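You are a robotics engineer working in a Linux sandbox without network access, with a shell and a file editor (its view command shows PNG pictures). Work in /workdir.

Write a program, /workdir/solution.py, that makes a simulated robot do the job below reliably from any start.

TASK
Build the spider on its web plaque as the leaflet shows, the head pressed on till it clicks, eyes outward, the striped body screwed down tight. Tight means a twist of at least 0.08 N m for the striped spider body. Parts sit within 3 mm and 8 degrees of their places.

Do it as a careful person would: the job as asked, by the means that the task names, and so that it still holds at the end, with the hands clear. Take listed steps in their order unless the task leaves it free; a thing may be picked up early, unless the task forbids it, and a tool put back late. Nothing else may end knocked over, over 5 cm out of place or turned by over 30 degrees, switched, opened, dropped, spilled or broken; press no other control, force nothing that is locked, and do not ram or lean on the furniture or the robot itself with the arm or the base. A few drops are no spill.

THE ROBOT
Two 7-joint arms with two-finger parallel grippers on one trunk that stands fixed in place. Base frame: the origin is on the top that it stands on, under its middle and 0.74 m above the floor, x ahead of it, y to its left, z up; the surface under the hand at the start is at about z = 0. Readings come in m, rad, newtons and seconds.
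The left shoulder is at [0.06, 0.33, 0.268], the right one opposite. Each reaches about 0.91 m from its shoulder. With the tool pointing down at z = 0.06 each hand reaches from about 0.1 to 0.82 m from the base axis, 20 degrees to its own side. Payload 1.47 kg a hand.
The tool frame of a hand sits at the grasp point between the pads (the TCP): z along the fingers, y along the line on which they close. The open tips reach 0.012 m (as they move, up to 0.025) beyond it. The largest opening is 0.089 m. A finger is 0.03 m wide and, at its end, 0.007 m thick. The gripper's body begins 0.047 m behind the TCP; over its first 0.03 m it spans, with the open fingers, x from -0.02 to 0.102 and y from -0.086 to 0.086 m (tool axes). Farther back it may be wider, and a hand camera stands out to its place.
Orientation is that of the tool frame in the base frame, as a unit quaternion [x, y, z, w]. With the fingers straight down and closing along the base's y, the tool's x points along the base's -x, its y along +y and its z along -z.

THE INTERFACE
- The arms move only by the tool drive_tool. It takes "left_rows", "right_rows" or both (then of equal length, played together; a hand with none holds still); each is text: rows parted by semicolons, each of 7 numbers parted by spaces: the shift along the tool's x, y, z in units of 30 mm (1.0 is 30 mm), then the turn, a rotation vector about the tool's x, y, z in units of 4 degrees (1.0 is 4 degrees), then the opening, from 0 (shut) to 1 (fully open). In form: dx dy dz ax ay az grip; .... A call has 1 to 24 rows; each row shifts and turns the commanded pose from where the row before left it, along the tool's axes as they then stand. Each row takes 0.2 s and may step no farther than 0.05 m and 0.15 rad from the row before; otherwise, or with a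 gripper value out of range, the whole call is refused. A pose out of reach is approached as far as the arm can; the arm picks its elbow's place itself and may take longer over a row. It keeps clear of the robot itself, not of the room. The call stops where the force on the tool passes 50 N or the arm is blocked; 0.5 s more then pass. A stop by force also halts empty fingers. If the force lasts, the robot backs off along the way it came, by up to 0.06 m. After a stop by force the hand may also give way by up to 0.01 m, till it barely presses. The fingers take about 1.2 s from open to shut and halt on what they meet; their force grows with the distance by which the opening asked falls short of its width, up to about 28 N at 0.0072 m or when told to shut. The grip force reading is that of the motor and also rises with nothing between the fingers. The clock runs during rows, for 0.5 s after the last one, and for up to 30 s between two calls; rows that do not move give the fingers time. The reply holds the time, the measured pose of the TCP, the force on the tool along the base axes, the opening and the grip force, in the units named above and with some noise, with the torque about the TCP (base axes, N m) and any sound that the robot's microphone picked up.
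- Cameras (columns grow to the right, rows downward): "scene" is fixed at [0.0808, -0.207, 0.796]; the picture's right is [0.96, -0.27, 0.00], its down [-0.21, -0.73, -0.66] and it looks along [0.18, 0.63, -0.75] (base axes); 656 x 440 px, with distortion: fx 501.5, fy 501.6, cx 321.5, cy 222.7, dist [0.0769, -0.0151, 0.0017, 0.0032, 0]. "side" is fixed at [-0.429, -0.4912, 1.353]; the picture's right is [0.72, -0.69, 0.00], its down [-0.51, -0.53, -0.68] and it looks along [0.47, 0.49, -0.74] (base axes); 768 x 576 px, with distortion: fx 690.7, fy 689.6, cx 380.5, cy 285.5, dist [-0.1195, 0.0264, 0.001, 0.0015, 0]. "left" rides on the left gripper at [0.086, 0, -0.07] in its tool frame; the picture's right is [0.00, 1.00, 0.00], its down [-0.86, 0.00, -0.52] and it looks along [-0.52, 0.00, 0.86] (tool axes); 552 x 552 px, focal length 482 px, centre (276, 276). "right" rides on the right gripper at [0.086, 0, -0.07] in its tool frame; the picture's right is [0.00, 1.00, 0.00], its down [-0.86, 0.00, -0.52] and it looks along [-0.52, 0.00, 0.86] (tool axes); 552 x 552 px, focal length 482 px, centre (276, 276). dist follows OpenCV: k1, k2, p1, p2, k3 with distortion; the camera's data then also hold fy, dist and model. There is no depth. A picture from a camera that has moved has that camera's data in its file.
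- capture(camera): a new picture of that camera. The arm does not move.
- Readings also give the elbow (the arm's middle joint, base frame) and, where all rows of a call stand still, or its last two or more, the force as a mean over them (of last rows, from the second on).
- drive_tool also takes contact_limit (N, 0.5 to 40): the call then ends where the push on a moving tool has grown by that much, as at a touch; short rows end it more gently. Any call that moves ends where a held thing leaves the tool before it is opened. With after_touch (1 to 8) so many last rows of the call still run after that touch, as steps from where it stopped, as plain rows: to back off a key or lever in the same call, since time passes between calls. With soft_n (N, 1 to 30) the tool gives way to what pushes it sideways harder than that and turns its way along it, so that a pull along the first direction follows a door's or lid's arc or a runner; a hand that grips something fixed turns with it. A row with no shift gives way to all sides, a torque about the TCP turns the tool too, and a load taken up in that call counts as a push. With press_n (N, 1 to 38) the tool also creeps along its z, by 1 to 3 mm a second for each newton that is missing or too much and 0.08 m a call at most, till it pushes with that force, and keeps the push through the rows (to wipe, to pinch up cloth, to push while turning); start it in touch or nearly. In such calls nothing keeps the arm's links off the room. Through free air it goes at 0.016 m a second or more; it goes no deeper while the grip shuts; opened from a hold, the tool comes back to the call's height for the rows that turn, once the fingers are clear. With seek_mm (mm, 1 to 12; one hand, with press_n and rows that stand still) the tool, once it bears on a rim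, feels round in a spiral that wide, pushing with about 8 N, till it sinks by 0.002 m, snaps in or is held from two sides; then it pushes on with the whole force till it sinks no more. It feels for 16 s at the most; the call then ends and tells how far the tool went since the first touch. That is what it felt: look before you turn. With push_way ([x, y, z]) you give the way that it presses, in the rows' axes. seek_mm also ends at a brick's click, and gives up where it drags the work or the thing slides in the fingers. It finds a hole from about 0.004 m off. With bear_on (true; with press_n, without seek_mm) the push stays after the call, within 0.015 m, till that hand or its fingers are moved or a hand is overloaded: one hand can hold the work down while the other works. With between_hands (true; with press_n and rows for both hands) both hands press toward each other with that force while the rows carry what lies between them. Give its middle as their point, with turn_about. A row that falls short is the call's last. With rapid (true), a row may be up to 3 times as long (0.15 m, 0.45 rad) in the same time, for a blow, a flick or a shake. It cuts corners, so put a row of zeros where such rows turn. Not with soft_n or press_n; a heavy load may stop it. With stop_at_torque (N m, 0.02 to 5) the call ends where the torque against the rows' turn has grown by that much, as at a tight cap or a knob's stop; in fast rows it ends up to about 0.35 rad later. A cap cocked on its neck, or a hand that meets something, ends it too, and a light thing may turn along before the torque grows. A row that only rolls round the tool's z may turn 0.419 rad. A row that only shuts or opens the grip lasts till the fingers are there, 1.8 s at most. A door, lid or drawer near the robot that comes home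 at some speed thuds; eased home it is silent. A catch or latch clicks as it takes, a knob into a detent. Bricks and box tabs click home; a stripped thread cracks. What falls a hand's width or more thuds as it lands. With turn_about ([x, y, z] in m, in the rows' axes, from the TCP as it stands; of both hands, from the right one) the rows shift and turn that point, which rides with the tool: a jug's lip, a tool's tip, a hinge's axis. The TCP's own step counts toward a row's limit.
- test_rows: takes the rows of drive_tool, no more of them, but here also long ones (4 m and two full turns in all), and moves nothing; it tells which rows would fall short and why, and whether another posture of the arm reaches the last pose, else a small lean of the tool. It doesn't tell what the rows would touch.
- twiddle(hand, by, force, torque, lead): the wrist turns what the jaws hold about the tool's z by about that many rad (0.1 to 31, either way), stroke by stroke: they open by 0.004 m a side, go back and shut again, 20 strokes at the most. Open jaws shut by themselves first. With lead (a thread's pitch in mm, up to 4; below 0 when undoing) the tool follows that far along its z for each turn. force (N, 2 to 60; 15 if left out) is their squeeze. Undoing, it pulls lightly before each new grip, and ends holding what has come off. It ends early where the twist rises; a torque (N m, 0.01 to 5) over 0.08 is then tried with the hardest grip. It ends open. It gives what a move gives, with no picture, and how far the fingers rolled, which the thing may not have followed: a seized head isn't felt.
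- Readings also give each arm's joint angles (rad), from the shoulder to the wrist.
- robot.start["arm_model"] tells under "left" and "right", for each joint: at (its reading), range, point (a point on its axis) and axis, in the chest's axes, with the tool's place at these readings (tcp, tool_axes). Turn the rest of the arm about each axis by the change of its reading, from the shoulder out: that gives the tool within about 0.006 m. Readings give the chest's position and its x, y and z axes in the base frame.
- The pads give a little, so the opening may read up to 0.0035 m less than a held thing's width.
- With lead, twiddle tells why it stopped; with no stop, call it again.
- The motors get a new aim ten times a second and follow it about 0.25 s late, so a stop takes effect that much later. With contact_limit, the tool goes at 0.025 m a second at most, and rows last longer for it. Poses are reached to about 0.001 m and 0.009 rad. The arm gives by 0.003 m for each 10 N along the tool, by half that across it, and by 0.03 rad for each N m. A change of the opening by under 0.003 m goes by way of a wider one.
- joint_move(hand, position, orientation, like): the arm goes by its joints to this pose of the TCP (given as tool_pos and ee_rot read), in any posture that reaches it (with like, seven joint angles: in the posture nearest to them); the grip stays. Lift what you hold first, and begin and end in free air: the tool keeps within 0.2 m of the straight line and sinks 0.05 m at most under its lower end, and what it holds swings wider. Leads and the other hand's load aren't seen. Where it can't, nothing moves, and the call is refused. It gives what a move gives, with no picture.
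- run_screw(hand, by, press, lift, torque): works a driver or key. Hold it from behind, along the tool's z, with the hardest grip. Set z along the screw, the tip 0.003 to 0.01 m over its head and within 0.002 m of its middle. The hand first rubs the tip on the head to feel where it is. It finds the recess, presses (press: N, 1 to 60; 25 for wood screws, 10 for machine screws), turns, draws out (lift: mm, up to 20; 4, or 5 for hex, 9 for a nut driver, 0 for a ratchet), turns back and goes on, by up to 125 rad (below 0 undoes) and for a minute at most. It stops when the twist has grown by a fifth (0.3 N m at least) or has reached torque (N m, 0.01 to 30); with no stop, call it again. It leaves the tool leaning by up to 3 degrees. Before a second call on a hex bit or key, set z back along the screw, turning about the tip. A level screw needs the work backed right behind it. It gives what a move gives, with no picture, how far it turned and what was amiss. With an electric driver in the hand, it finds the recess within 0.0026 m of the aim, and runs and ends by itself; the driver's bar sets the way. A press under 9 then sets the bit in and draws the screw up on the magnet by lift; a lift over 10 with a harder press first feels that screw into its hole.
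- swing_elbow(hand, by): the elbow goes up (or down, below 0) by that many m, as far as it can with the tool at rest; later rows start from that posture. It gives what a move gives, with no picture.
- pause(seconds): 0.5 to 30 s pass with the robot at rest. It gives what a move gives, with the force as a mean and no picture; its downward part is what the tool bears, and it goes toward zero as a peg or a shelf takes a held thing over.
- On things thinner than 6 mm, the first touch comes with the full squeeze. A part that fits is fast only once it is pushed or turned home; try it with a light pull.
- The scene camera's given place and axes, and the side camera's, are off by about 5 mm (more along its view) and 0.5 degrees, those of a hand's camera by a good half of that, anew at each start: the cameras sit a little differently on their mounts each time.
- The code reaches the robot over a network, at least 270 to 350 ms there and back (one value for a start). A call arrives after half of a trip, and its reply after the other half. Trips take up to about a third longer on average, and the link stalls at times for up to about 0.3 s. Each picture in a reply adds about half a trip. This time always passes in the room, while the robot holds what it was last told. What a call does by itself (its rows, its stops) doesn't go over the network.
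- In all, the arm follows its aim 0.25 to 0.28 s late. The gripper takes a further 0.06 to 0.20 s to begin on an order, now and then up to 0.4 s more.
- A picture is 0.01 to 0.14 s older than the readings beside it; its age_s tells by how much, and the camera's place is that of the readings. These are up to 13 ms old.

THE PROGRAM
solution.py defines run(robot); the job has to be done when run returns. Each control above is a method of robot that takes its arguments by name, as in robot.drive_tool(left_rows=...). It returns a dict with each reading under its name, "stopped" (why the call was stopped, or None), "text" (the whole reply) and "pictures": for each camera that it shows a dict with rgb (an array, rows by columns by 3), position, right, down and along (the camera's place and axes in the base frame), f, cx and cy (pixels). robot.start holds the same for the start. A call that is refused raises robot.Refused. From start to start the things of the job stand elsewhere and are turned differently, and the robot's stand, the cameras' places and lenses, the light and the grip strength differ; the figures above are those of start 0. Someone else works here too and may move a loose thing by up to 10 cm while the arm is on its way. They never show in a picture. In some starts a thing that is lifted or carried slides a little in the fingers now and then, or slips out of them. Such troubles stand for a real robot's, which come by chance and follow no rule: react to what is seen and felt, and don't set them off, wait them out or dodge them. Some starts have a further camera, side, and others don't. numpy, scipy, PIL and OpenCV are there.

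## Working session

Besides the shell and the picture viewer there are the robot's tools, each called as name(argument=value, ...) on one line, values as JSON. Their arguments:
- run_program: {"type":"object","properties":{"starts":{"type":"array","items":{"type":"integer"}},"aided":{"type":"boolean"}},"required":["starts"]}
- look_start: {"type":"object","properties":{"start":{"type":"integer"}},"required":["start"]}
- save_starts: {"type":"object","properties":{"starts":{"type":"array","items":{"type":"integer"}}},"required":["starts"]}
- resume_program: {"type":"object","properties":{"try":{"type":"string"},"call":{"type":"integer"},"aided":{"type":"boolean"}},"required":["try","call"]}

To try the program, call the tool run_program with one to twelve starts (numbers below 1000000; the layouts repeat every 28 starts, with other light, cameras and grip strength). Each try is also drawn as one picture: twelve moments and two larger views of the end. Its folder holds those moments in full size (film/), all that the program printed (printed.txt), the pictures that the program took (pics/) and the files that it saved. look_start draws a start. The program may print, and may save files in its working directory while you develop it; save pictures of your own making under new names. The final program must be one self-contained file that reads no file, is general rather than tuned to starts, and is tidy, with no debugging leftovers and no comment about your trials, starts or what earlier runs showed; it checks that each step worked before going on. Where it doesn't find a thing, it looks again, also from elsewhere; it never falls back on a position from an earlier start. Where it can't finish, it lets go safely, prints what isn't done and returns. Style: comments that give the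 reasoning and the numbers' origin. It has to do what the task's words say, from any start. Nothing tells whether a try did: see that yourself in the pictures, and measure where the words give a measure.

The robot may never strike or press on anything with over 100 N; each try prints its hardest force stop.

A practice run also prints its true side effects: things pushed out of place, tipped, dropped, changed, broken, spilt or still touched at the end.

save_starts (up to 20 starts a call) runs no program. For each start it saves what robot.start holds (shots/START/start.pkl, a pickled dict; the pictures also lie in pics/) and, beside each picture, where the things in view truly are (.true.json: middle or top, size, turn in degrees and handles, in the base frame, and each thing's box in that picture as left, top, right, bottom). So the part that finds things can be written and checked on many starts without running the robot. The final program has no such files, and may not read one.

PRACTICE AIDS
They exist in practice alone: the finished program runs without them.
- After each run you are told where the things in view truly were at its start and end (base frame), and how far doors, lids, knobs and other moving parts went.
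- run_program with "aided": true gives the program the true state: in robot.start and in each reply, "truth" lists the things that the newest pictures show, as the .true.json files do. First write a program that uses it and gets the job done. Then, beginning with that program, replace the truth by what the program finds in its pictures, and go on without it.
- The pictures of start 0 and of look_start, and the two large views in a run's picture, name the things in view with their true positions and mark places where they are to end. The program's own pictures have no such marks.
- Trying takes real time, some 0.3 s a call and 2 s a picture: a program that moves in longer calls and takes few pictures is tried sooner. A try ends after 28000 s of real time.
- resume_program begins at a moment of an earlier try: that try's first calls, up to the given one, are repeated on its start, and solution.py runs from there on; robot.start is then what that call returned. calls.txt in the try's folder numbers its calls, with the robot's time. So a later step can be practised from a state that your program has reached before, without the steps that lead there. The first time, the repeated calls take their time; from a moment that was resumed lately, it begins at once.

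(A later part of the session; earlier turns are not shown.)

```bash
cd /workdir && cat src/70_build.py
```

```text
# ---------------------------------------------------------------------------------------------------------------
# The job
# ---------------------------------------------------------------------------------------------------------------

# A part is measured in the hand this high over its seat: lower down, the grey hub behind it would blur its outline.
HOVER = 0.05
# How far above its seat each part begins to enter, and the push that takes it home (the head clicks at about 14 N).
ENTRY = {"short": HUB_Z - WEB_Z, "long": HUB_Z - WEB_Z, "head": HUB_Z - WEB_Z, "body": STUD_Z - BOSS_Z}
PUSH = {"short": 6, "long": 6, "head": 20, "body": 5}
# The body drops over its stud till this much is left for the thread.  It is tightened to well over the 0.08 N m asked.
THREAD, TWIST = 4.5 * MM, 0.24
# The last turning goes in steps of this angle, under a push that keeps the plaque from turning on the table.
NUDGE, HOLD_DOWN = 0.027, 18
# The job has some 25 steps when all goes well.
MAX_STEPS = 45


def over(T):
    return [shift(z=HOVER) @ T]


def back_and_up(T):
    return [T @ shift(z=-HOVER), shift(z=HOVER) @ T]


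class Builder:
    """The left arm builds the spider; the kit lies before it, mostly out of the right arm's reach."""

    def __init__(self, robot):
        self.room = Room()
        self.arm, self.idle = Arm(robot, "left", self.room), Arm(robot, "right", self.room)
        self.arm.other, self.idle.other = self.idle, self.arm
        self.sight = Sight(robot, self.arm, self.room)
        self.kind, self.held = None, None         # what is in the hand, and its pose in the tool frame
        self.refusals = 0                         # how often it would not go into its place when held as it is
        self.detours = 0                          # how often the present part has been put down and taken anew
        self.lost = None                          # where a part was when it went missing
        self.turned = 0.0                         # how far the body has been turned
        self.legs_checked = self.tight = False

    # Holding

    def hold(self, kind, held):
        self.kind, self.held = kind, held
        self.arm.load = np.zeros((0, 4)) if kind is None else SHAPES[kind].spheres_at(held)
        self.arm.least_gap = -np.inf if kind is None else 0.5 * self.arm.gap

    def let_go(self, gap):
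        self.hold(None, None)
        self.arm.grip(gap)

    def measure_hold(self, view):
        """See how the part sits in the fingers: it may have turned as they shut, or slid since."""
        shape, T = SHAPES[self.kind], view.tool @ self.held
        found = fit(shape, [view], T, [.002, .001, .002, .02, .1, .1 if self.kind == "head" else .02], (9, 6, 4, 2.5, 2))
        if found[1] < 0.7:
            # With the pads flat on its sides, a leg can only slide and turn between them.
            flat = self.kind in SOCKETS and min(abs(self.arm.gap - w) for w in (KNEE_WIDTH, BAR_WIDTH)) < 1.3 * MM
            flat = flat and abs(self.held[1, 1]) > 0.9
            centre, rolls = shift(*apply(self.held, shape.pivot)), (0,) if flat or self.kind not in SOCKETS else (0, -.35, .35)
            guesses = [view.tool @ centre @ shift(x, 0, z) @ spin(a, b) @ inverse(centre) @ self.held
                       for x, z, a, b in product((-4 * MM, 4 * MM), (0, 5 * MM), rolls, (-0.3, 0, 0.3))]
            other = best_fit(self.kind, [view], guesses, [.004, .001, .004, .02, .2, .02] if flat else [.004] * 3 + [.15] * 3, ())
            found = other if other[1] > found[1] + 0.08 else found
        log("hold", self.kind, change_between(T, found[0], shape.pivot) * np.r_[[1000] * 3, [1 / DEG] * 3], found[1], self.arm.gap, view=view, kind=self.kind, T=found[0])
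        if found[1] < 0.35:
            self.refusals += 1
            raise Setback("it does not sit in the fingers as it should")
        self.hold(self.kind, inverse(view.tool) @ found[0])

    def rise(self):
        """Up from among the things on the table, or back along the fingers if there is no room above."""
        arm = self.arm
        spheres = np.vstack([hand_spheres(arm.gap), arm.load])
        short = TRAVEL_FLOOR + 0.012 - (apply(arm.tool, spheres[:, :3])[:, 2] - spheres[:, 3]).min()
        if short > 0.005:
            ways = [shift(z=short) @ arm.tool, arm.tool @ shift(z=-short)]
            free = [T for T in ways if arm.clear_to(T, margin=0, things=np.zeros((0, 4)), floor=-1) is not None]
            arm.move((free or ways[1:])[0], step=0.015)

    # Taking a part

    def at_seat(self, kind):
        """How clearances are reckoned on the plaque.  The spheres stand 2 mm proud of the legs' flat sides."""
        return dict(gap=RELEASE[kind], margin=-3 * MM, things=self.sight.things(), load=np.zeros((0, 4)), floor=WEB_Z + 4 * MM)

    def seat_poses(self, number, held):
        """Tool poses that put a part that is held so into this seat; the body goes on any way round."""
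        kind, seat = SEATS[number]
        return [(0, self.sight.plaque @ seat @ spin(z=a * DEG) @ inverse(held)) for a in range(0, 360, 30 if kind == "body" else 360)]

    def seat_strains(self, number, held):
        """The arm's strain at this seat with its wrist bent forward and backward; infinite where it cannot get there."""
        strains = []
        for only in ([0, np.inf], [np.inf, 0]):
            poses = [(np.array(only), T) for _, T in self.seat_poses(number, held)]
            ways = self.arm.ways_in(poses, over, **self.at_seat(SEATS[number][0]))
            strains.append(min([strain(q)[0] for q, _ in islice(ways, 2)], default=np.inf))
        return np.array(strains)

    def choose(self, kind):
        """A loose part of this kind whose pose is sure.  One that has fallen on the plaque comes first."""
        sight = self.sight
        for distance in (0.42, 0.3, 0.24, None):
            tried = []
            while True:
                parts = [p for p in sight.loose if p.kind == kind and p not in tried]
                if not parts or len(tried) == 6:
                    break
                part = max(parts, key=lambda p: min(p.share, 0.6) - 0.05 * len(p.failed)
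                           + 0.2 * (sight.on_plaque(p.centre) and p.share > LIKELY[kind])
                           - 0.05 * np.linalg.norm(p.centre - self.arm.tool[:3, 3]))
                likely = part.share > LIKELY[kind]
                if sight.examine(part):
                    return part
                tried.append(part)
                if likely and part not in sight.loose:
                    sight.search(part.centre, 0.36, radius=0.2)
            if distance:
                sight.tumbled.add(kind)
                sight.search(sight.plaque[:3, 3], distance)
        raise Trouble(f"no {NAMES[kind]} is to be found")

    def grasp_poses(self, part, number, how):
        """The tool poses at which a part might be taken, each with its cost and its grasp."""
        arm, kind, shape = self.arm, part.kind, SHAPES[part.kind]
        hand, things = hand_spheres(how["gap"]), how["things"]
        column = arm.chain.spheres(arm.q, hand)
        column = np.c_[column[0][0], column[1]][column[2] == 0]
        seat_costs, out = {}, []
        for grasp in GRASPS[kind]:
            T = part.T @ grasp.at
            centres = apply(T, hand[:, :3])[None]
            if (slant(T) > 66 * DEG or self.room.distance(centres, hand[:, 3], how["floor"]) < how["margin"]
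                    or nearest(centres, hand[:, 3], column[:, :3], column[:, 3]) < SELF_MARGIN
                    or nearest(centres, hand[:, 3], things[:, :3], things[:, 3]) < how["margin"]):
                continue
            # If it cannot go straight to its seat, the part is stood up on a free spot and taken anew.
            rest = next(restings(kind, inverse(grasp.held)), DOWN)
            after = np.full(2, DETOUR * (1 + self.detours) + toppling(rest))
            if grasp.direct and kind == SEATS[number][0]:
                key = grasp.held.round(6).tobytes()
                if key not in seat_costs:
                    seat_costs[key] = self.seat_strains(number, inverse(grasp.held))
                after = np.minimum(after, seat_costs[key] + 5 * slant(grasp.held))
            shunned = sum(6 * (gap_between(T, other)[1] < 25 * DEG) for other in part.failed)
            crowded = 8 * self.sight.clutter(T, how["gap"]) if slant(T) > 32 * DEG else 0
            out.append((grasp.cost + 4 * slant(T) + after + shunned + crowded, T, grasp))
        return out

    def fetch(self, part, number):
        """Take a part and lift it."""
        arm, sight, kind, shape = self.arm, self.sight, part.kind, SHAPES[part.kind]
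        things = sight.things(but=part)
        for opening, margin in ((OPEN[kind], 2.5 * MM), (RELEASE[kind] + 3 * MM, -2 * MM)):
            floor = (WEB_Z if sight.on_plaque(part.centre) else 0) + 2.5 * MM - margin
            how = dict(gap=opening, margin=margin, things=things, floor=floor)
            poses = self.grasp_poses(part, number, how)
            if abs(arm.opening * FULL_GAP - opening) > MM:
                arm.grip(opening)
            T = arm.enter([p[:2] for p in poses], back_and_up, **how)
            if T is not None:
                break
        else:
            part.failed.append(np.eye(4))
            raise Setback("there is no way to it")
        cost, _, grasp = next(p for p in poses if p[1] is T)
        view = sight.look()
        seen, share = best_fit(kind, [view], [part.T], STANDING[kind] if lean(part.T) < 0.3 else [.002] * 3 + [.05] * 3, sight.mounted())
        seen = grounded(kind, view, seen)
        log("fetch", kind, six(part.T), "cost", cost, "slant", slant(T) / DEG, "grasp", six(grasp.held), "q", arm.q, "change", six(inverse(part.T) @ seen), share, view=view, kind=kind, T=seen)
        if share < 0.35:
            part.failed.append(T)
            raise Setback("it is not where it was")
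        part.T, T = seen, seen @ grasp.at
        part.failed.append(T)
        if arm.move(T, step=0.01, contact_limit=5):
            arm.settle(T, within=1.2 * MM if grasp.cost < 6 else 0.5 * MM)
        if gap_between(arm.tool, T)[0] > 3.5 * MM:
            log("short", six(inverse(T) @ arm.tool))
            arm.move(arm.tool @ shift(z=-HOVER))
            raise Setback("the fingers do not get to it")
        arm.grip(0)
        log("shut", arm.gap, six(inverse(T) @ arm.tool), arm.force)
        if not -3.5 * MM < arm.gap - grasp.width < 7 * MM + (grasp.width == 2 * KNEE_RADIUS) * 4 * MM:
            arm.grip(opening)
            arm.move(arm.tool @ shift(z=-HOVER))
            raise Setback("the fingers missed it")
        sight.loose.remove(part)
        self.room.things = sight.things()
        self.hold(kind, inverse(grasp.held))
        self.refusals = 0 if grasp.direct and kind == SEATS[number][0] and arm.gap < grasp.width + 2.5 * MM else 2
        arm.move(shift(z=HOVER) @ arm.tool, step=0.015)

    # Standing it up on the table

    def free_spots(self):
        """The best few bare places on the table, well clear of the robot's foot, the wall and the leaflet."""
        sight, things = self.sight, self.sight.things()
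        room = np.minimum(ndimage.distance_transform_edt(ndimage.binary_closing(sight.bare)) * 0.005, 0.06)[::3, ::3].ravel()
        cells = TABLE[::3, ::3].reshape(-1, 3)
        room = np.minimum(room, np.linalg.norm(cells[:, None, :2] - things[:, :2], axis=2).min(1) - 0.01)
        room = np.minimum(room, np.linalg.norm(cells - sight.plaque[:3, 3], axis=1) - WEB_RADIUS)
        reach = np.linalg.norm((cells - SHOULDER["left"])[:, :2], axis=1)
        cramped = np.maximum.reduce([0.27 - reach, reach - 0.55, 0.085 - self.room.free(cells), 0.2 - np.linalg.norm(cells, axis=1),
                                     0.13 - (self.room.wall - cells[:, 1]), 0.1 - cells[:, 0], 0 * reach])
        cost = 150 * (0.06 - room) + 100 * cramped + 4 * np.linalg.norm(cells - sight.plaque[:3, 3], axis=1)
        spots = []
        for i in np.argsort(cost):
            if room[i] > 0.025 and len(spots) < 6 and all(np.linalg.norm(cells[i] - c) > 0.05 for _, c in spots):
                spots.append((cost[i], cells[i]))
        return spots

    def standing_poses(self, spots, turns=range(0, 360, 30)):
        """Tool poses that stand the held part on these spots, or turn it as far toward upright as the hand can.

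        A leg that would fall over sideways is laid down instead.  What cannot be stood up is left with its top
        pointing away from the arm: the hand can then take it from there and stand it up.
        """
        kind, now, out = self.kind, self.arm.tool @ self.held, []
        rests = [(toppling(T), T) for T in restings(kind, self.held, self.arm.tool)]
        if kind in SOCKETS:
            rests = [(cost, T) for cost, T in rests if abs(T[2, 1]) < 0.15]
            if lean(now) > 0.15:
                rests.append((15, on_table(kind, raised(now, now[:3, 1] * np.sign(now[2, 1])))))
        for (extra, T), (cost, spot), a in product(rests, spots, turns):
            there = shift(*spot) @ spin(z=a * DEG) @ T
            tool = there @ inverse(self.held)
            inward = 1 - there[:3, 2] @ unit((spot - SHOULDER["left"]) * [1, 1, 0])
            crowded = 8 * self.sight.clutter(tool, OPEN[kind])
            out.append((cost + extra + 3 * lean(T) + 5 * inward * (lean(T) > 35 * DEG) + crowded, tool))
        return out

    def set_down(self):
        """Stand the held part on a free spot, from where it can be taken as it should."""
        arm, sight, kind = self.arm, self.sight, self.kind
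        how = dict(gap=OPEN[kind], margin=-MM, things=sight.things(), load=np.zeros((0, 4)))
        spots = self.free_spots()
        for _ in range(3):
            T = arm.enter(self.standing_poses(spots), lambda T: back_and_up(T)[::-1], **how)
            if T is None:
                raise Setback("there is no room to put it down")
            spot = apply(T @ self.held, SHAPES[kind].pivot) * [1, 1, 0]
            self.refusals = 2
            try:
                self.measure_hold(sight.look())
            except Slipped:
                raise
            except Setback:
                pass                      # put down as it is, it can be looked at from all sides
            poses = sorted(self.standing_poses([(0, spot)], (0,)), key=lambda p: p[0])
            T = next((T for _, T in poses if arm.clear_to(T, **how) is not None), None)
            if T is not None:
                break
        else:
            raise Setback("there is no room to put it down")
        arm.move(shift(z=0.012) @ T, step=0.015, contact_limit=5)
        arm.move(shift(z=-4 * MM) @ T, step=2 * MM, contact_limit=2)
        log("set down", kind, six(T @ self.held), six(inverse(T) @ arm.tool), arm.force)
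        sight.loose.append(Part(kind, arm.tool @ self.held, 0.6))
        sight.tumbled |= {kind} if lean(arm.tool @ self.held) > 0.2 else set()
        self.detours += 1
        self.let_go(OPEN[kind])
        arm.move(arm.tool @ shift(z=-HOVER), step=0.015)

    # Putting it in its place

    def line_up(self, number):
        """Bring the held part just over its seat, going by where the camera sees both.  Gives the tool's pose at home."""
        arm, sight, kind, shape = self.arm, self.sight, self.kind, SHAPES[self.kind]
        for _ in range(4):
            T = arm.enter(self.seat_poses(number, self.held), over, **self.at_seat(kind))
            if T is None:
                break
            seat = inverse(sight.plaque) @ T @ self.held
            view = sight.look()
            self.measure_hold(view)
            if not sight.track_plaque(view, [(shape, view.tool @ self.held)]):
                sight.locate_plaque((shape, self.held))
                continue
            T = sight.plaque @ seat @ inverse(self.held)
            if slant(T) > 40 * DEG:
                break
            if arm.clear_to(T, **self.at_seat(kind)) is None:
                continue
            if not arm.move(shift(z=ENTRY[kind] + 5 * MM) @ T, step=0.012, contact_limit=3):
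                raise Setback("something is in the way")
            view = sight.look()
            if not sight.track_plaque(view, [(shape, view.tool @ self.held)]):
                self.rise()
                continue
            T = sight.plaque @ seat @ inverse(self.held)
            arm.settle(shift(z=ENTRY[kind] + 3 * MM) @ T)
            return T
        self.refusals = 2
        raise Setback("it cannot be brought to its place when held so")

    def put_on(self, number):
        """Push the held part home; for the body, down to where its thread begins."""
        arm, sight, kind = self.arm, self.sight, self.kind
        home = self.line_up(number)
        self.refusals += 1
        down = dict(push_way=(home[:3, :3].T @ (0, 0, -1)).tolist())
        within = {"body": THREAD + 2.5 * MM, "head": 8 * MM}.get(kind, 4.5 * MM)     # the head first rests on its catch

        def height():
            return arm.tool[2, 3] - home[2, 3]

        log("lined up", kind, six(inverse(home) @ arm.tool))
        for _ in range(3):                # pressing lightly, the hand comes down by about 1.2 mm a row
            arm.drive(arm.still(15), press_n=3, **down)
            if arm.force[2] > 1.5 or height() < within:
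                break
        log("lowered", height() * 1000, arm.force)
        if height() > within:
            arm.drive(arm.still(3), press_n=4, seek_mm=3, **down)
            log("sought", height() * 1000, arm.force)
        clicked = False
        if height() < ENTRY[kind] - 3 * MM:
            for push in (PUSH[kind], 30) if kind == "head" else (PUSH[kind],):
                clicked = clicked or "heard: snap" in arm.drive(arm.still(6), press_n=push, **down)["text"]
                log("pushed", height() * 1000, arm.force, clicked)
        if height() > within or kind == "head" and not clicked and height() > 0.5 * MM:
            raise Setback("it does not go home")
        sight.seated.append(number)
        self.detours = 0
        self.let_go(RELEASE[kind])
        arm.move(shift(z=HOVER) @ arm.tool, step=0.01)
        if kind != "body":
            self.check(sight.look(), [number])

    def check(self, view, numbers):
        """See that these parts sit in their places.  Any that do not count as loose again."""
        sight = self.sight
        if not sight.track_plaque(view):
            view = sight.locate_plaque()
        for number in numbers:
            kind, seat = SEATS[number]
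            for attempt in range(3):
                others = [m for i, m in zip(sight.seated, sight.mounted()) if i != number]
                T, share = best_fit(kind, [view], [sight.plaque @ seat], [.0015] * 3 + [.06] * 3, others)
                off = change_between(sight.plaque @ seat, T, SHAPES[kind].pivot)
                log("check", number, off * np.r_[[1000] * 3, [1 / DEG] * 3], share)
                # A little inside the 3 mm and 8 degrees that are allowed.
                if share > 0.4 and np.linalg.norm(off[:3]) < 2.6 * MM and np.linalg.norm(off[3:]) < 7 * DEG:
                    break
                sides = (heading(T) + 2.2 + 1.9 * attempt,)
                view = attempt < 2 and sight.look_at(apply(T, SHAPES[kind].pivot), 0.2, sides) or view
                if not sight.track_plaque(view):
                    view = sight.locate_plaque()
            else:
                if BODY in sight.seated:
                    raise Trouble(f"the {NAMES[kind]} does not sit in its place")
                sight.seated.remove(number)
                self.lost = apply(T, SHAPES[kind].pivot)

    # Screwing the body down

    def screwed(self, T, angle):
        """The pose T turned about the stud, clockwise as seen from above."""
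        stud = shift(*apply(self.sight.plaque, BODY_SEAT[:3, 3]))
        return stud @ spin(z=-angle) @ inverse(stud) @ T

    def turning_room(self, way, how, q=None):
        """How far the hand can turn this way about the stud, from the posture q or from here."""
        q = self.arm.q if q is None else q
        T, angle = shift(*self.arm.bias) @ self.arm.chain.tool(q), 0.0
        while angle < 4.7:
            q = self.arm.clear_to(self.screwed(T, way * (angle + 0.3)), q, **how)
            if q is None or abs(q[6]) > JOINT_HIGH[6] - 0.15 or joint_room(q)[0] < 0.1:
                break
            angle += 0.3
        return angle

    def screw_row(self, angle):
        """The row that turns the hand about the stud by this angle, and the way down in its axes."""
        T = self.arm.aim
        D = inverse(T) @ self.screwed(T, angle)
        return np.r_[D[:3, 3] / ROW_SHIFT, turn_of(D) / ROW_TURN, self.arm.opening], (-T[2, :3]).tolist()

    def turn(self, angle, step, **how):
        """Turn the hand about the stud.  True if it ran to its end."""
        count = int(np.ceil(abs(angle) / step - 1e-6))
        for first in range(0, count, 24):
            rows = min(count - first, 24)
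            row, down = self.screw_row(angle / count)
            if how:
                self.arm.drive([row] * rows, push_way=down, **how)
            else:
                self.arm.drive([row] * rows, self.screwed(self.arm.aim, angle * rows / count))
            if self.arm.halted:
                return False
        return True

    def twist(self):
        """The torque about the stud with which the body resists."""
        lever = self.arm.tool[:3, 3] - self.sight.plaque[:3, 3]
        return self.arm.read("ft_torque")[2] + np.cross(lever * [1, 1, 0], self.arm.force)[2]

    def tighten(self, room):
        """Turn on in small steps till the wrist's sensor reads the full twist twice.  True if it does.

        A stop by torque does not do for the end, as the hand then turns back a little.
        """
        arm, readings = self.arm, [0.0]
        for _ in range(int(min(room, 0.9) / NUDGE)):
            row, down = self.screw_row(NUDGE * (readings[-1] < TWIST))
            arm.drive([row] + arm.still(2), press_n=HOLD_DOWN, push_way=down)
            readings.append(self.twist())
            log("tighten", readings[-1], arm.read("ft_torque"), arm.force, arm.q[6])
            if readings[-2] >= TWIST and readings[-1] > 0.7 * TWIST:
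                return True
        return False

    def around_body(self, yaw, pitch):
        """The tool's pose with the fingers round the body, when that is halfway down its thread."""
        middle = self.sight.plaque @ BODY_SEAT @ shift(z=THREAD / 2 + SHAPES["body"].pivot[2])
        return middle @ spin(z=yaw) @ spin(y=pitch) @ shift(z=RISE["body"]) @ DOWN

    def screwing_ways(self, how):
        """Postures over the body from which it can be turned in long strokes, the best first, each with its pitch.

        Near the column, the elbow cannot bend enough for an upright hand; it then has to lean.
        """
        arm, ways = self.arm, []
        for pitch in np.array([0, 12, -12, 24, -24]) * DEG:
            poses = [(0, self.around_body(a * DEG, pitch)) for a in range(0, 360, 30)]
            for q, T in islice(arm.ways_in(poses, over, **how), 3):
                low = arm.clear_to(T, q, **how)
                room = 0 if low is None else sum(self.turning_room(way, how, low) for way in (-1, 1))
                ways += [(min(room, 3) - 2 * abs(pitch) - 0.2 * strain(q)[0], q, pitch)] * (room > 0.8)
            if max([way[0] for way in ways], default=0) > 2.6:
                break
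        return [way[1:] for way in sorted(ways, key=lambda way: -way[0])]

    def strokes(self, pitch, how):
        """Turn the body stroke by stroke, pressing so that the plaque stays put, till the twist rises."""
        arm, sight = self.arm, self.sight

        def around_body():
            return self.around_body(heading(inverse(sight.plaque) @ arm.tool) + np.pi, pitch)

        if not arm.move(around_body(), step=0.01, contact_limit=5):
            raise Setback("the fingers do not get round the body")
        while not self.tight:
            if self.turned > 45:          # the thread has three turns, which is 19 rad
                raise Trouble("the body does not get tight")
            arm.move(around_body())
            self.turn(-self.turning_room(-1, how), 0.14)
            if not sight.track_plaque(sight.look()):
                raise Setback("the plaque is not where it was")
            arm.settle(around_body())
            stroke = self.turning_room(1, how)
            if stroke < 0.5:
                raise Setback("there is no room to turn the hand")
            arm.grip(0)
            if abs(arm.gap - WIDTH["body"]) > 5 * MM:
                raise Trouble("the body is not on its stud")
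            self.turned += stroke
            # Slow rows, as a stop takes effect a quarter of a second late.
            if not self.turn(stroke, 0.1, press_n=0.6 * HOLD_DOWN, stop_at_torque=0.55 * TWIST):
                self.tight = self.tighten(self.turning_room(1, how))
            log("stroke", stroke, pitch, self.twist(), arm.force, arm.tool[:3, 3], arm.q)
            arm.grip(RELEASE["body"])

    def screw(self):
        """Screw the body down tight."""
        arm, sight = self.arm, self.sight
        how = dict(self.at_seat("body"), things=np.zeros((0, 4)), margin=5 * MM)
        arm.grip(OPEN["body"])
        pitch = next((pitch for q, pitch in self.screwing_ways(how) if arm.travel(q)), None)
        if pitch is None:
            raise Setback("there is no way to the body")
        if not sight.track_plaque(sight.look()):
            sight.locate_plaque()
            raise Setback("the plaque is not where it was")
        try:
            self.strokes(pitch, how)
        finally:
            arm.grip(OPEN["body"])
            arm.move(shift(z=HOVER) @ arm.tool, step=0.01)

    # The order of things

    def step(self):
        """Do what comes next."""
        sight = self.sight
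        number = next((i for i in range(len(SEATS)) if i not in sight.seated), None)
        if self.lost is not None:
            near, self.lost = self.lost, None
            self.arm.grip(OPEN["short"])
            sight.search(near, 0.3, radius=0.35)
        elif number is None:
            self.screw()
        elif self.kind is None:
            if number == BODY and not self.legs_checked:      # the body will lock the legs in
                self.check(sight.locate_plaque(), list(sight.seated))
                self.legs_checked = len(sight.seated) == BODY
            else:
                self.fetch(self.choose(SEATS[number][0]), number)
        elif self.refusals < 2 and self.kind == SEATS[number][0]:
            self.put_on(number)
        else:
            self.set_down()

    def build(self):
        self.idle.go([(0, shift(0.3, -0.33, 0.36) @ DOWN)])
        self.arm.grip(OPEN["short"])
        self.sight.survey()
        for _ in range(MAX_STEPS):
            try:
                self.rise()
                self.step()
            except Slipped:
                log("SLIPPED", self.kind, self.arm.tool[:3, 3])
                self.lost = self.arm.tool[:3, 3]
                self.sight.tumbled.add(self.kind)
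                self.hold(None, None)
            except Setback as why:
                log("SETBACK", why)
            if self.tight:
                self.check(self.sight.locate_plaque(), list(self.sight.seated))
                return
        raise Trouble("too much went wrong")

    def withdraw(self):
        """Put down whatever is in the hand, and take the hand clear."""
        try:
            if self.kind is not None:
                self.rise()
                self.set_down()
        except Setback:
            self.arm.move(shift(z=-self.arm.tool[2, 3]) @ self.arm.tool, step=5 * MM, contact_limit=2)
            self.let_go(self.arm.gap + 0.012)
        if self.arm.opening == 0:
            self.let_go(self.arm.gap + 0.01)
        self.rise()


def run(robot):
    builder = Builder(robot)
    try:
        builder.build()
        print("The spider is built and its body is tight.")
    except (Trouble, robot.Refused) as why:
        missing = [NAMES[kind] for i, (kind, _) in enumerate(SEATS) if i not in builder.sight.seated]
        print(f"Not done: {why}.  Not in place: {', '.join(missing) or 'nothing'}.  The body is {'' if builder.tight else 'not '}tight.")
    builder.withdraw()
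```

```bash
cd /workdir && cat src/30_fit.py src/35_parts.py
```

```text
# ---------------------------------------------------------------------------------------------------------------
# Pictures, and fitting known shapes to them
# ---------------------------------------------------------------------------------------------------------------

class Solid:
    """A convex piece of one colour."""

    def __init__(self, corners, colour):
        self.corners, self.colour = np.asarray(corners, float), colour
        self.planes = np.unique(ConvexHull(self.corners).equations.round(7), axis=0)

    def entry(self, eye, rays):
        """How far along each ray it is met; infinite where it is missed."""
        rate = rays @ self.planes[:, :3].T
        reach = -(self.planes[:, :3] @ eye + self.planes[:, 3]) / np.where(np.abs(rate) < 1e-12, 1e-12, rate)
        enter = np.where(rate < 0, reach, -np.inf).max(1)
        leave = np.where(rate >= 0, reach, np.inf).min(1)
        return np.where((enter < leave) & (enter > 0), enter, np.inf)


def prism(profile, low, high):
    """Corners of an (x, z) profile drawn out along y."""
    return [(x, y, z) for x, z in profile for y in (low, high)]


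def circle(x, y, radius, count=24):
    angles = np.arange(count) * 2 * np.pi / count
    return np.c_[x + radius * np.cos(angles), y + radius * np.sin(angles)]


def lathe(profile, count=36):
    """Corners of a (radius, z) profile turned about z."""
    return np.vstack([np.c_[circle(0, 0, r, count), np.full(count, z)] for r, z in profile])


class View:
    """One picture of a hand camera with its pose."""

    def __init__(self, picture, gap, correction=np.eye(4)):
        self.picture = picture  # log
        self.rgb = cv2.GaussianBlur(picture["rgb"].astype(np.float32), (0, 0), 0.6)
        self.focal, self.size = picture["f"], picture["rgb"].shape[0]
        self.centre = np.array([picture["cx"], picture["cy"]]) - 0.5      # pixel centres lie at whole numbers here
        axes = np.c_[picture["right"], picture["down"], picture["along"]]
        self.given = pose(picture["position"], Rotation.from_matrix(axes).as_rotvec())
        self.tool = self.given @ inverse(CAMERA_MOUNT)
        self.gap = gap
        self.correct(correction)

    def correct(self, correction):
        self.camera = self.given @ correction
        self.eye = self.camera[:3, 3]
        tip, half = fingertip(self.gap), self.gap / 2
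        self.free = np.ones((self.size, self.size), np.uint8)
        for side in (-1, 1):
            finger = [(x, side * (half + y), tip + z) for x in (-.016, .016)
                      for y, z in ((-.0003, .001), (.008, .001), (.014, -.012), (.016, -.05), (-.0003, -.05))]
            corners = self.project(apply(self.tool, finger)).astype(np.int32)
            cv2.fillConvexPoly(self.free, cv2.convexHull(corners), 0)

    def project(self, points, camera=None):
        local = apply(inverse(self.camera if camera is None else camera), points)
        return local[..., :2] / np.maximum(local[..., 2:], 1e-3) * self.focal + self.centre

    def rays(self, pixels):
        flat = (np.asarray(pixels, float) - self.centre) / self.focal
        return np.concatenate([flat, np.ones(flat.shape[:-1] + (1,))], -1) @ self.camera[:3, :3].T

    def on_level(self, pixels, z):
        rays = self.rays(pixels)
        return self.eye + rays * (z - self.eye[2]) / np.minimum(rays[..., 2:], -1e-3)

    def shows(self, pixels, border=4):
        """Whether these pixels lie in the picture and not behind the fingers."""
        inside = np.all((pixels >= border) & (pixels < self.size - border), -1)
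        at = np.clip(pixels, 0, self.size - 1).round().astype(int)
        return inside & (self.free[at[..., 1], at[..., 0]] > 0)

    def sample(self, pixels):
        flat = np.clip(pixels, 0, self.size - 1).reshape(-1, 2)
        values = [ndimage.map_coordinates(self.rgb[..., k], flat.T[::-1], order=1) for k in range(3)]
        return np.stack(values, -1).reshape(pixels.shape[:-1] + (3,))

    def across(self, pixels, normals, offsets):
        """Colours along each normal, averaged over 3 px sideways against the grain."""
        line = pixels[:, None] + offsets[None, :, None] * normals[:, None]
        sideways = (normals[:, ::-1] * [1, -1])[:, None]
        return np.mean([self.sample(line + k * sideways) for k in (-1, 0, 1)], 0)


def likeness(rgb, colour):
    """How much like this colour each pixel is.  Only ratios count, so that shadows and exposure matter little."""
    r, g, b = np.moveaxis(np.log(rgb + 6.0), -1, 0)
    return {"dark": lambda: -(r + g + b) / 3, "white": lambda: (g + b) / 2, "green": lambda: g - (2 * r + b) / 3,
            "orange": lambda: r - (g + b) / 2, "purple": lambda: b - g, "red": lambda: r - g,
            "grey": lambda: -np.ptp([r, g, b], axis=0)}[colour]()


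def best_offsets(score, offsets, reach):
    """For each row, where its peak lies (near ones are preferred) and how high it is."""
    peaks = (score[:, 1:-1] >= score[:, :-2]) & (score[:, 1:-1] > score[:, 2:]) & (np.abs(offsets[1:-1]) <= reach)
    best = (np.where(peaks, score[:, 1:-1], 0) * np.exp(-0.5 * (offsets[1:-1] / reach) ** 2)).argmax(1) + 1
    rows = np.arange(len(score))
    before, at, after = score[rows, best - 1], score[rows, best], score[rows, best + 1]
    fraction = np.clip(0.5 * (before - after) / np.minimum(before - 2 * at + after, -1e-9), -0.5, 0.5)
    return offsets[best] + fraction * (offsets[1] - offsets[0]), np.where(peaks[rows, best - 1], at, 0)


class Shape:
    """A thing made of convex solids.  It is matched by its outline and by the borders between its colours.

    The pivot is where it is held.  The spheres stand for it where clearances are worked out.
    """

    def __init__(self, solids, pivot, spheres=None):
        self.solids, self.pivot, self.spheres = solids, np.asarray(pivot, float), spheres
        self.corners = np.vstack([s.corners for s in solids])

    def spheres_at(self, T):
        return np.c_[apply(T, self.spheres[:, :3]), self.spheres[:, 3]]

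    def first_hit(self, view, T, pixels):
        """Which solid each pixel shows (-1 for none), and how far off."""
        eye, rays = apply(inverse(T), view.eye), view.rays(pixels) @ T[:3, :3]
        entry = np.array([s.entry(eye, rays) for s in self.solids])
        return np.where(np.isfinite(entry.min(0)), entry.argmin(0), -1), entry.min(0)

    def outline(self, view, T, spacing=3.0):
        """Points of the thing that lie on a visible border, the border's outward normals, and the colours within."""
        points, normals, owner = [], [], []
        for k, solid in enumerate(self.solids):
            flat = view.project(apply(T, solid.corners))
            ring = cv2.convexHull(flat.astype(np.float32), returnPoints=False).ravel()
            ring = np.r_[ring, ring[0]]
            sides = np.diff(flat[ring], axis=0)
            run = np.r_[0, np.cumsum(np.linalg.norm(sides, axis=1))]
            at = np.arange(spacing / 2, run[-1], max(spacing, run[-1] / 150))
            points.append(np.stack([np.interp(at, run, c) for c in solid.corners[ring].T], 1))
            normals.append(unit(sides[np.searchsorted(run, at) - 1][:, ::-1] * [1, -1]))
            owner.append(np.full(len(at), k))
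        points, normals, owner = np.vstack(points), np.vstack(normals), np.concatenate(owner)
        pixels = view.project(apply(T, points))
        colours = np.array([s.colour for s in self.solids] + [""])
        within, beyond = (self.first_hit(view, T, pixels + s * normals)[0] for s in (-0.7, 2.0))
        keep = (colours[within] == colours[owner]) & (colours[beyond] != colours[owner])
        keep &= view.shows(pixels) & view.shows(pixels + 2 * normals)
        return points[keep], normals[keep], colours[owner][keep]

    def match(self, view, T, reach):
        """Outline points, their normals, how far along these the picture's edge lies, and how sure that is."""
        points, normals, colours = self.outline(view, T)
        offsets = np.arange(-reach - 3, reach + 3.01, 0.5)
        rgb = view.across(view.project(apply(T, points)), normals, offsets)
        step = np.zeros(rgb.shape[:2])
        for colour in set(colours):       # where a flat dark face mirrors a lamp, it is light grey
            like = np.array([likeness(rgb[colours == colour], c) for c in {"glossy": ("dark", "grey")}.get(colour, [colour])])
            step[colours == colour, 4:-4] = np.max(like[..., :-8] - like[..., 8:], 0)
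        # The steepest change marks the edge; the colours 2 px to either side say whether it can be this thing's.
        slope = np.linalg.norm(ndimage.gaussian_filter1d(rgb, 1.2, axis=1, order=1), axis=2)
        fits = ndimage.maximum_filter1d(np.clip(step / 0.25, 0, 1), 3, axis=1)
        level = ndimage.gaussian_filter1d(rgb.mean(2), 12, axis=1) + 15
        found, strength = best_offsets(slope / level * fits, offsets, reach)
        return points, normals, found, np.clip(strength / 0.06, 0, 1) * (strength > 0.015)


def moved(T, pivot, change):
    """T shifted and turned about a pivot, in its own axes."""
    return T @ shift(*pivot) @ pose(change[:3], change[3:]) @ shift(*-pivot)


def change_between(A, B, pivot):
    D = shift(*-pivot) @ inverse(A) @ B @ shift(*pivot)
    return np.r_[D[:3, 3], turn_of(D)]


def matches(shape, view, T, reach, blockers=()):
    """shape.match without the points that other things hide.  Gives points, normals, target pixels and weights."""
    points, normals, found, weight = shape.match(view, T, reach)
    pixels = view.project(apply(T, points))
    depth = apply(inverse(view.camera) @ T, points)[:, 2]
    keep = np.ones(len(points), bool)
    for other, place in blockers:
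        for s in (-2, 2):
            keep &= other.first_hit(view, place, pixels + s * normals)[1] > depth + 0.03
    return points[keep], normals[keep], (pixels + found[:, None] * normals)[keep], weight[keep]


def agreement(shape, view, T):
    """The share of the outline that fits, with a leg's few cross edges counting as much as its long sides."""
    points, normals, at, weight = matches(shape, view, T, 2)
    fits = (np.abs(np.sum((view.project(apply(T, points)) - at) * normals, 1)) < 1) * np.minimum(2 * weight, 1)
    return float(fits @ np.sum(normals @ np.linalg.inv(normals.T @ normals + np.eye(2)) * normals, 1) / 2)


def fit(shape, views, T, spread, reaches=(6, 4, 2.5, 2), prior=None, blockers=()):
    """Move T till the shape's marks lie on those in the pictures.

    `spread` tells how far the thing is expected to be from `prior`, along and about its own axes.  Returns the pose
    and the share of the marks that were found within a pixel.
    """
    prior = T if prior is None else prior
    for reach in reaches:
        found = [(view,) + matches(shape, view, T, reach, blockers) for view in views]
        weight = np.concatenate([f[4] for f in found])
        if len(weight) < 12:
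            return T, 0.0

        def misses(place):
            return np.concatenate([np.sum((v.project(apply(place, p)) - at) * n, 1) for v, p, n, at, _ in found])

        for _ in range(3):
            miss = misses(T)
            J = np.stack([misses(moved(T, shape.pivot, 1e-5 * e)) - miss for e in np.eye(6)], 1) / 1e-5
            # Neighbouring marks err alike, so each counts as if it were good to 1.5 px only.
            w = weight / (1 + (miss / (0.3 * reach)) ** 2) / 1.5 ** 2
            stiff = 1 / np.square(spread)
            step = np.linalg.solve(J.T @ (J * w[:, None]) + np.diag(stiff),
                                   -J.T @ (w * miss) - stiff * change_between(prior, T, shape.pivot))
            T = moved(T, shape.pivot, step)
    return T, float(np.mean((np.abs(misses(T)) < 1.0) * np.minimum(2 * weight, 1)))


# ---------------------------------------------------------------------------------------------------------------
# The kit.  Its sizes were measured by fitting these shapes to close pictures of the hand camera.
# ---------------------------------------------------------------------------------------------------------------

KNEE_RADIUS, KNEE_WIDTH, BAR_WIDTH, HIP_Z = np.array([7.5, 13, 8, 16.8]) * MM
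# The plaque's frame lies under its middle, with x toward the head's peg.
WEB_Z, WEB_RADIUS, HUB_Z, HUB_RADIUS, BOSS_Z, STUD_Z = np.array([8, 94, 20, 32, 30, 40]) * MM
SOCKET_RADIUS, SOCKET_SIDE, HEAD_PEG_X, HEAD_PEG_Z = np.array([24.3, 8.6, 48, 17]) * MM
# As on the leaflet: the short green legs take the middle sockets, the long orange ones those in front and behind.
SOCKETS = {"short": (78, 114, -78, -114), "long": (42, 150, -42, -150)}


def leg_shape(knee, foot, colour):
    """A bent bar with a round knee.  The frame lies under the peg, with x toward the foot; arguments in mm."""
    hip, bend, knee, half = np.array([0, HIP_Z / MM]), np.array([8.7, HIP_Z / MM]), np.array(knee), 3.9

    def bar(a, b):
        angles = np.arctan2(*(b - a)[::-1]) + np.linspace(-np.pi / 2, np.pi / 2, 7)
        end = half * np.c_[np.cos(angles), np.sin(angles)]
        return np.vstack([b + end, a - end])

    along = unit([foot - knee[0], -knee[1]])
    side = half * np.array([-along[1], along[0]])
    heel = foot + half / along[1]
    toe = foot - half / along[1] + 2.6 * along[0] / along[1]
    shin = [knee + side, knee - side, (heel, 0), (toe, 2.6), (toe + 0.3, 1.3), (toe - 0.7, 0)]
    peg = [(x, z) for x in (-3.8, 3.8) for z in (0, hip[1])]
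    solids = [Solid(np.array(prism(p, -4, 4)) * MM, "glossy") for p in (peg, bar(hip, bend), bar(bend, knee), shin)]
    solids.append(Solid(prism(circle(*knee * MM, KNEE_RADIUS), -KNEE_WIDTH / 2, KNEE_WIDTH / 2), colour))
    joints = [np.array([x, 0, z]) * MM for x, z in ((0, 3), hip, bend, knee, (foot - 2, 3))]
    spheres = [beads(a, b, 5.3 * MM) for a, b in zip(joints, joints[1:])]
    return Shape(solids, joints[3], np.vstack(spheres + [np.r_[joints[3], 8.5 * MM]]))


def head_shape():
    """A ball on a flat foot; the eyes look along x."""
    skull = lathe(np.array([(9.6, 0), (13, 4.4), (13.9, 11.3), (13.3, 17.9), (9.8, 23.6), (5.2, 26.2), (.5, 27)]) * MM)
    cap = lathe([(4.3 * MM * np.sin(a), 4.3 * MM * np.cos(a)) for a in np.linspace(0.25, 1.45, 5)], 16)
    eyes = [apply(shift(10.76 * MM, s * 5.23 * MM, 18.2 * MM) @ spin(z=s * 0.45) @ spin(y=1.15), cap) for s in (-1, 1)]
    ball = lathe([(1.7 * np.sin(a), 1.7 * np.cos(a)) for a in np.linspace(0.3, np.pi - 0.3, 6)], 10)
    pupils = [Solid((ball + (14.7, s * 5.3, 19.2)) * MM, "red") for s in (-1, 1)]
    return Shape([Solid(skull, "dark")] + [Solid(eye, "white") for eye in eyes] + pupils, (0, 0, 12.5 * MM),
                 np.array([(0, 0, 13.2, 14.8), (10.8, 5.2, 18.2, 5.5), (10.8, -5.2, 18.2, 5.5)]) * MM)


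def body_shape():
    """A ball on a flat foot, dark and orange by turns."""
    rings = np.array([(16.9, 0), (23.9, 7.1), (27.1, 15.4), (27.1, 18.4), (26.9, 24.5), (25.7, 27.4), (24.1, 30.6),
                      (20.7, 35.5), (16, 38.5), (12.8, 40.2), (1, 42)]) * MM
    cuts = (0, 2, 3, 5, 6, 7, 8, 10)
    return Shape([Solid(lathe(rings[a:b + 1]), "orange" if k % 2 else "dark")
                  for k, (a, b) in enumerate(zip(cuts, cuts[1:]))], (0, 0, 20 * MM),
                 np.c_[circle(0, 0, 7, 8), np.full((8, 2), (20.5, 21))] * MM)


# Radius and height of the middle of each of the body's bands.
BODY_BANDS = np.array([(24.6, 9), (27.1, 16.9), (27, 23), (24.9, 29), (22.4, 33), (18.3, 37), (9, 40.8)]) * MM
SHAPES = {"short": leg_shape((24.1, 29.9), 46.6, "green"), "long": leg_shape((30.1, 34.8), 59.4, "orange"),
          "head": head_shape(), "body": body_shape()}
WIDTH = {"short": KNEE_WIDTH, "long": KNEE_WIDTH, "head": 27.8 * MM, "body": 54 * MM}
NAMES = {"short": "short leg", "long": "long leg", "head": "head", "body": "body"}


def socket_seat(degrees):
    return spin(z=degrees * DEG) @ shift(SOCKET_RADIUS, 0, WEB_Z)


HEAD_SEAT, BODY_SEAT = shift(HEAD_PEG_X, 0, WEB_Z), shift(z=BOSS_Z)


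class Web:
    """The plaque, matched by its thin white lines: twelve spokes and three rings that sag between them."""

    pivot = np.array([0, 0, WEB_Z])

    def __init__(self):
        self.hub = Shape([Solid(lathe([(r, WEB_Z), (r, z)]), "grey") for r, z in
                          ((HUB_RADIUS + MM, HUB_Z), (13 * MM, BOSS_Z), (5 * MM, STUD_Z))], self.pivot)
        points, ahead = [], []
        for k in range(12):
            spoke = np.array([np.cos((15 + 30 * k) * DEG), np.sin((15 + 30 * k) * DEG), 0])
            for r in np.array([39, 43, 47, 58, 62, 66, 76, 80, 84]) * MM:        # between the crossings
                points.append(r * spoke)
                ahead.append((r + 0.1 * MM) * spoke)
            for r in np.array([52.8, 70.4, 88.0]) * MM:
                for t in np.linspace(-10, 10, 7) * DEG:
                    for out, u in ((points, t), (ahead, t + 0.001)):
                        out.append(apply(spin(z=30 * k * DEG + u), [r * (1 - 0.158 * np.cos(6 * u)), 0, 0]))
        self.points, self.ahead = np.array(points) + self.pivot, np.array(ahead) + self.pivot

    def match(self, view, T, reach):
        pixels = view.project(apply(T, self.points))
        normals = unit((view.project(apply(T, self.ahead)) - pixels)[:, ::-1] * [1, -1])
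        keep = view.shows(pixels, 8) & (self.hub.first_hit(view, T, pixels)[0] < 0)
        offsets = np.arange(-reach - 5, reach + 5.01, 0.5)
        green = view.across(pixels[keep], normals[keep], offsets)[..., 1]
        green = ndimage.gaussian_filter1d(green, 2.0, axis=1)
        # A line is brighter than the ground 3.5 px to both of its sides.
        ridge = np.log(green + 8) - np.log(np.maximum(np.roll(green, 7, 1), np.roll(green, -7, 1)) + 8)
        bulge = -np.gradient(np.gradient(ndimage.gaussian_filter1d(green, 2.0, axis=1), axis=1), axis=1)
        found, _ = best_offsets(np.maximum(bulge, 0) * (ndimage.maximum_filter1d(ridge, 5, axis=1) > 0.08), offsets, reach)
        strength = ridge[np.arange(len(found)), np.round((found - offsets[0]) * 2).astype(int)]
        return self.points[keep], normals[keep], found, np.clip(strength / 0.2, 0, 1) * (strength > 0.08)


WEB = Web()


def calibrate(views, plaque):
    """The camera's true place on its mount and the plaque's pose, from views of the web from several sides."""
    def unpack(x):
        return pose(x[:3], x[3:6]), upright(x[6], x[7], 0, x[8])

    x = np.r_[np.zeros(6), plaque[:2, 3], heading(plaque)]
    # In each picture the web is first found on its own, wherever the faulty mount makes it seem to lie.
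    seeming = [fit(WEB, [view], plaque, [.006] * 3 + [.02, .02, .05], (14, 9, 5, 3))[0] for view in views]
    for _ in range(2):
        found = [matches(WEB, view, T, 2.5) for view, T in zip(views, seeming)]

        def misses(x):
            correction, T = unpack(x)
            return np.concatenate([np.sqrt(w) * np.sum((view.project(apply(T, p), view.given @ correction) - at) * n, 1)
                                   for view, (p, n, at, w) in zip(views, found)] + [x[:3] / 0.005, x[3:6] / 0.005])

        result = least_squares(misses, x, loss="soft_l1", f_scale=0.5, x_scale=1e-3, max_nfev=30)
        x = result.x
        correction, plaque = unpack(x)
        for view in views:
            view.correct(correction)
        seeming = [plaque] * len(views)
    return correction, plaque, float(np.median(np.abs(result.fun)))
```

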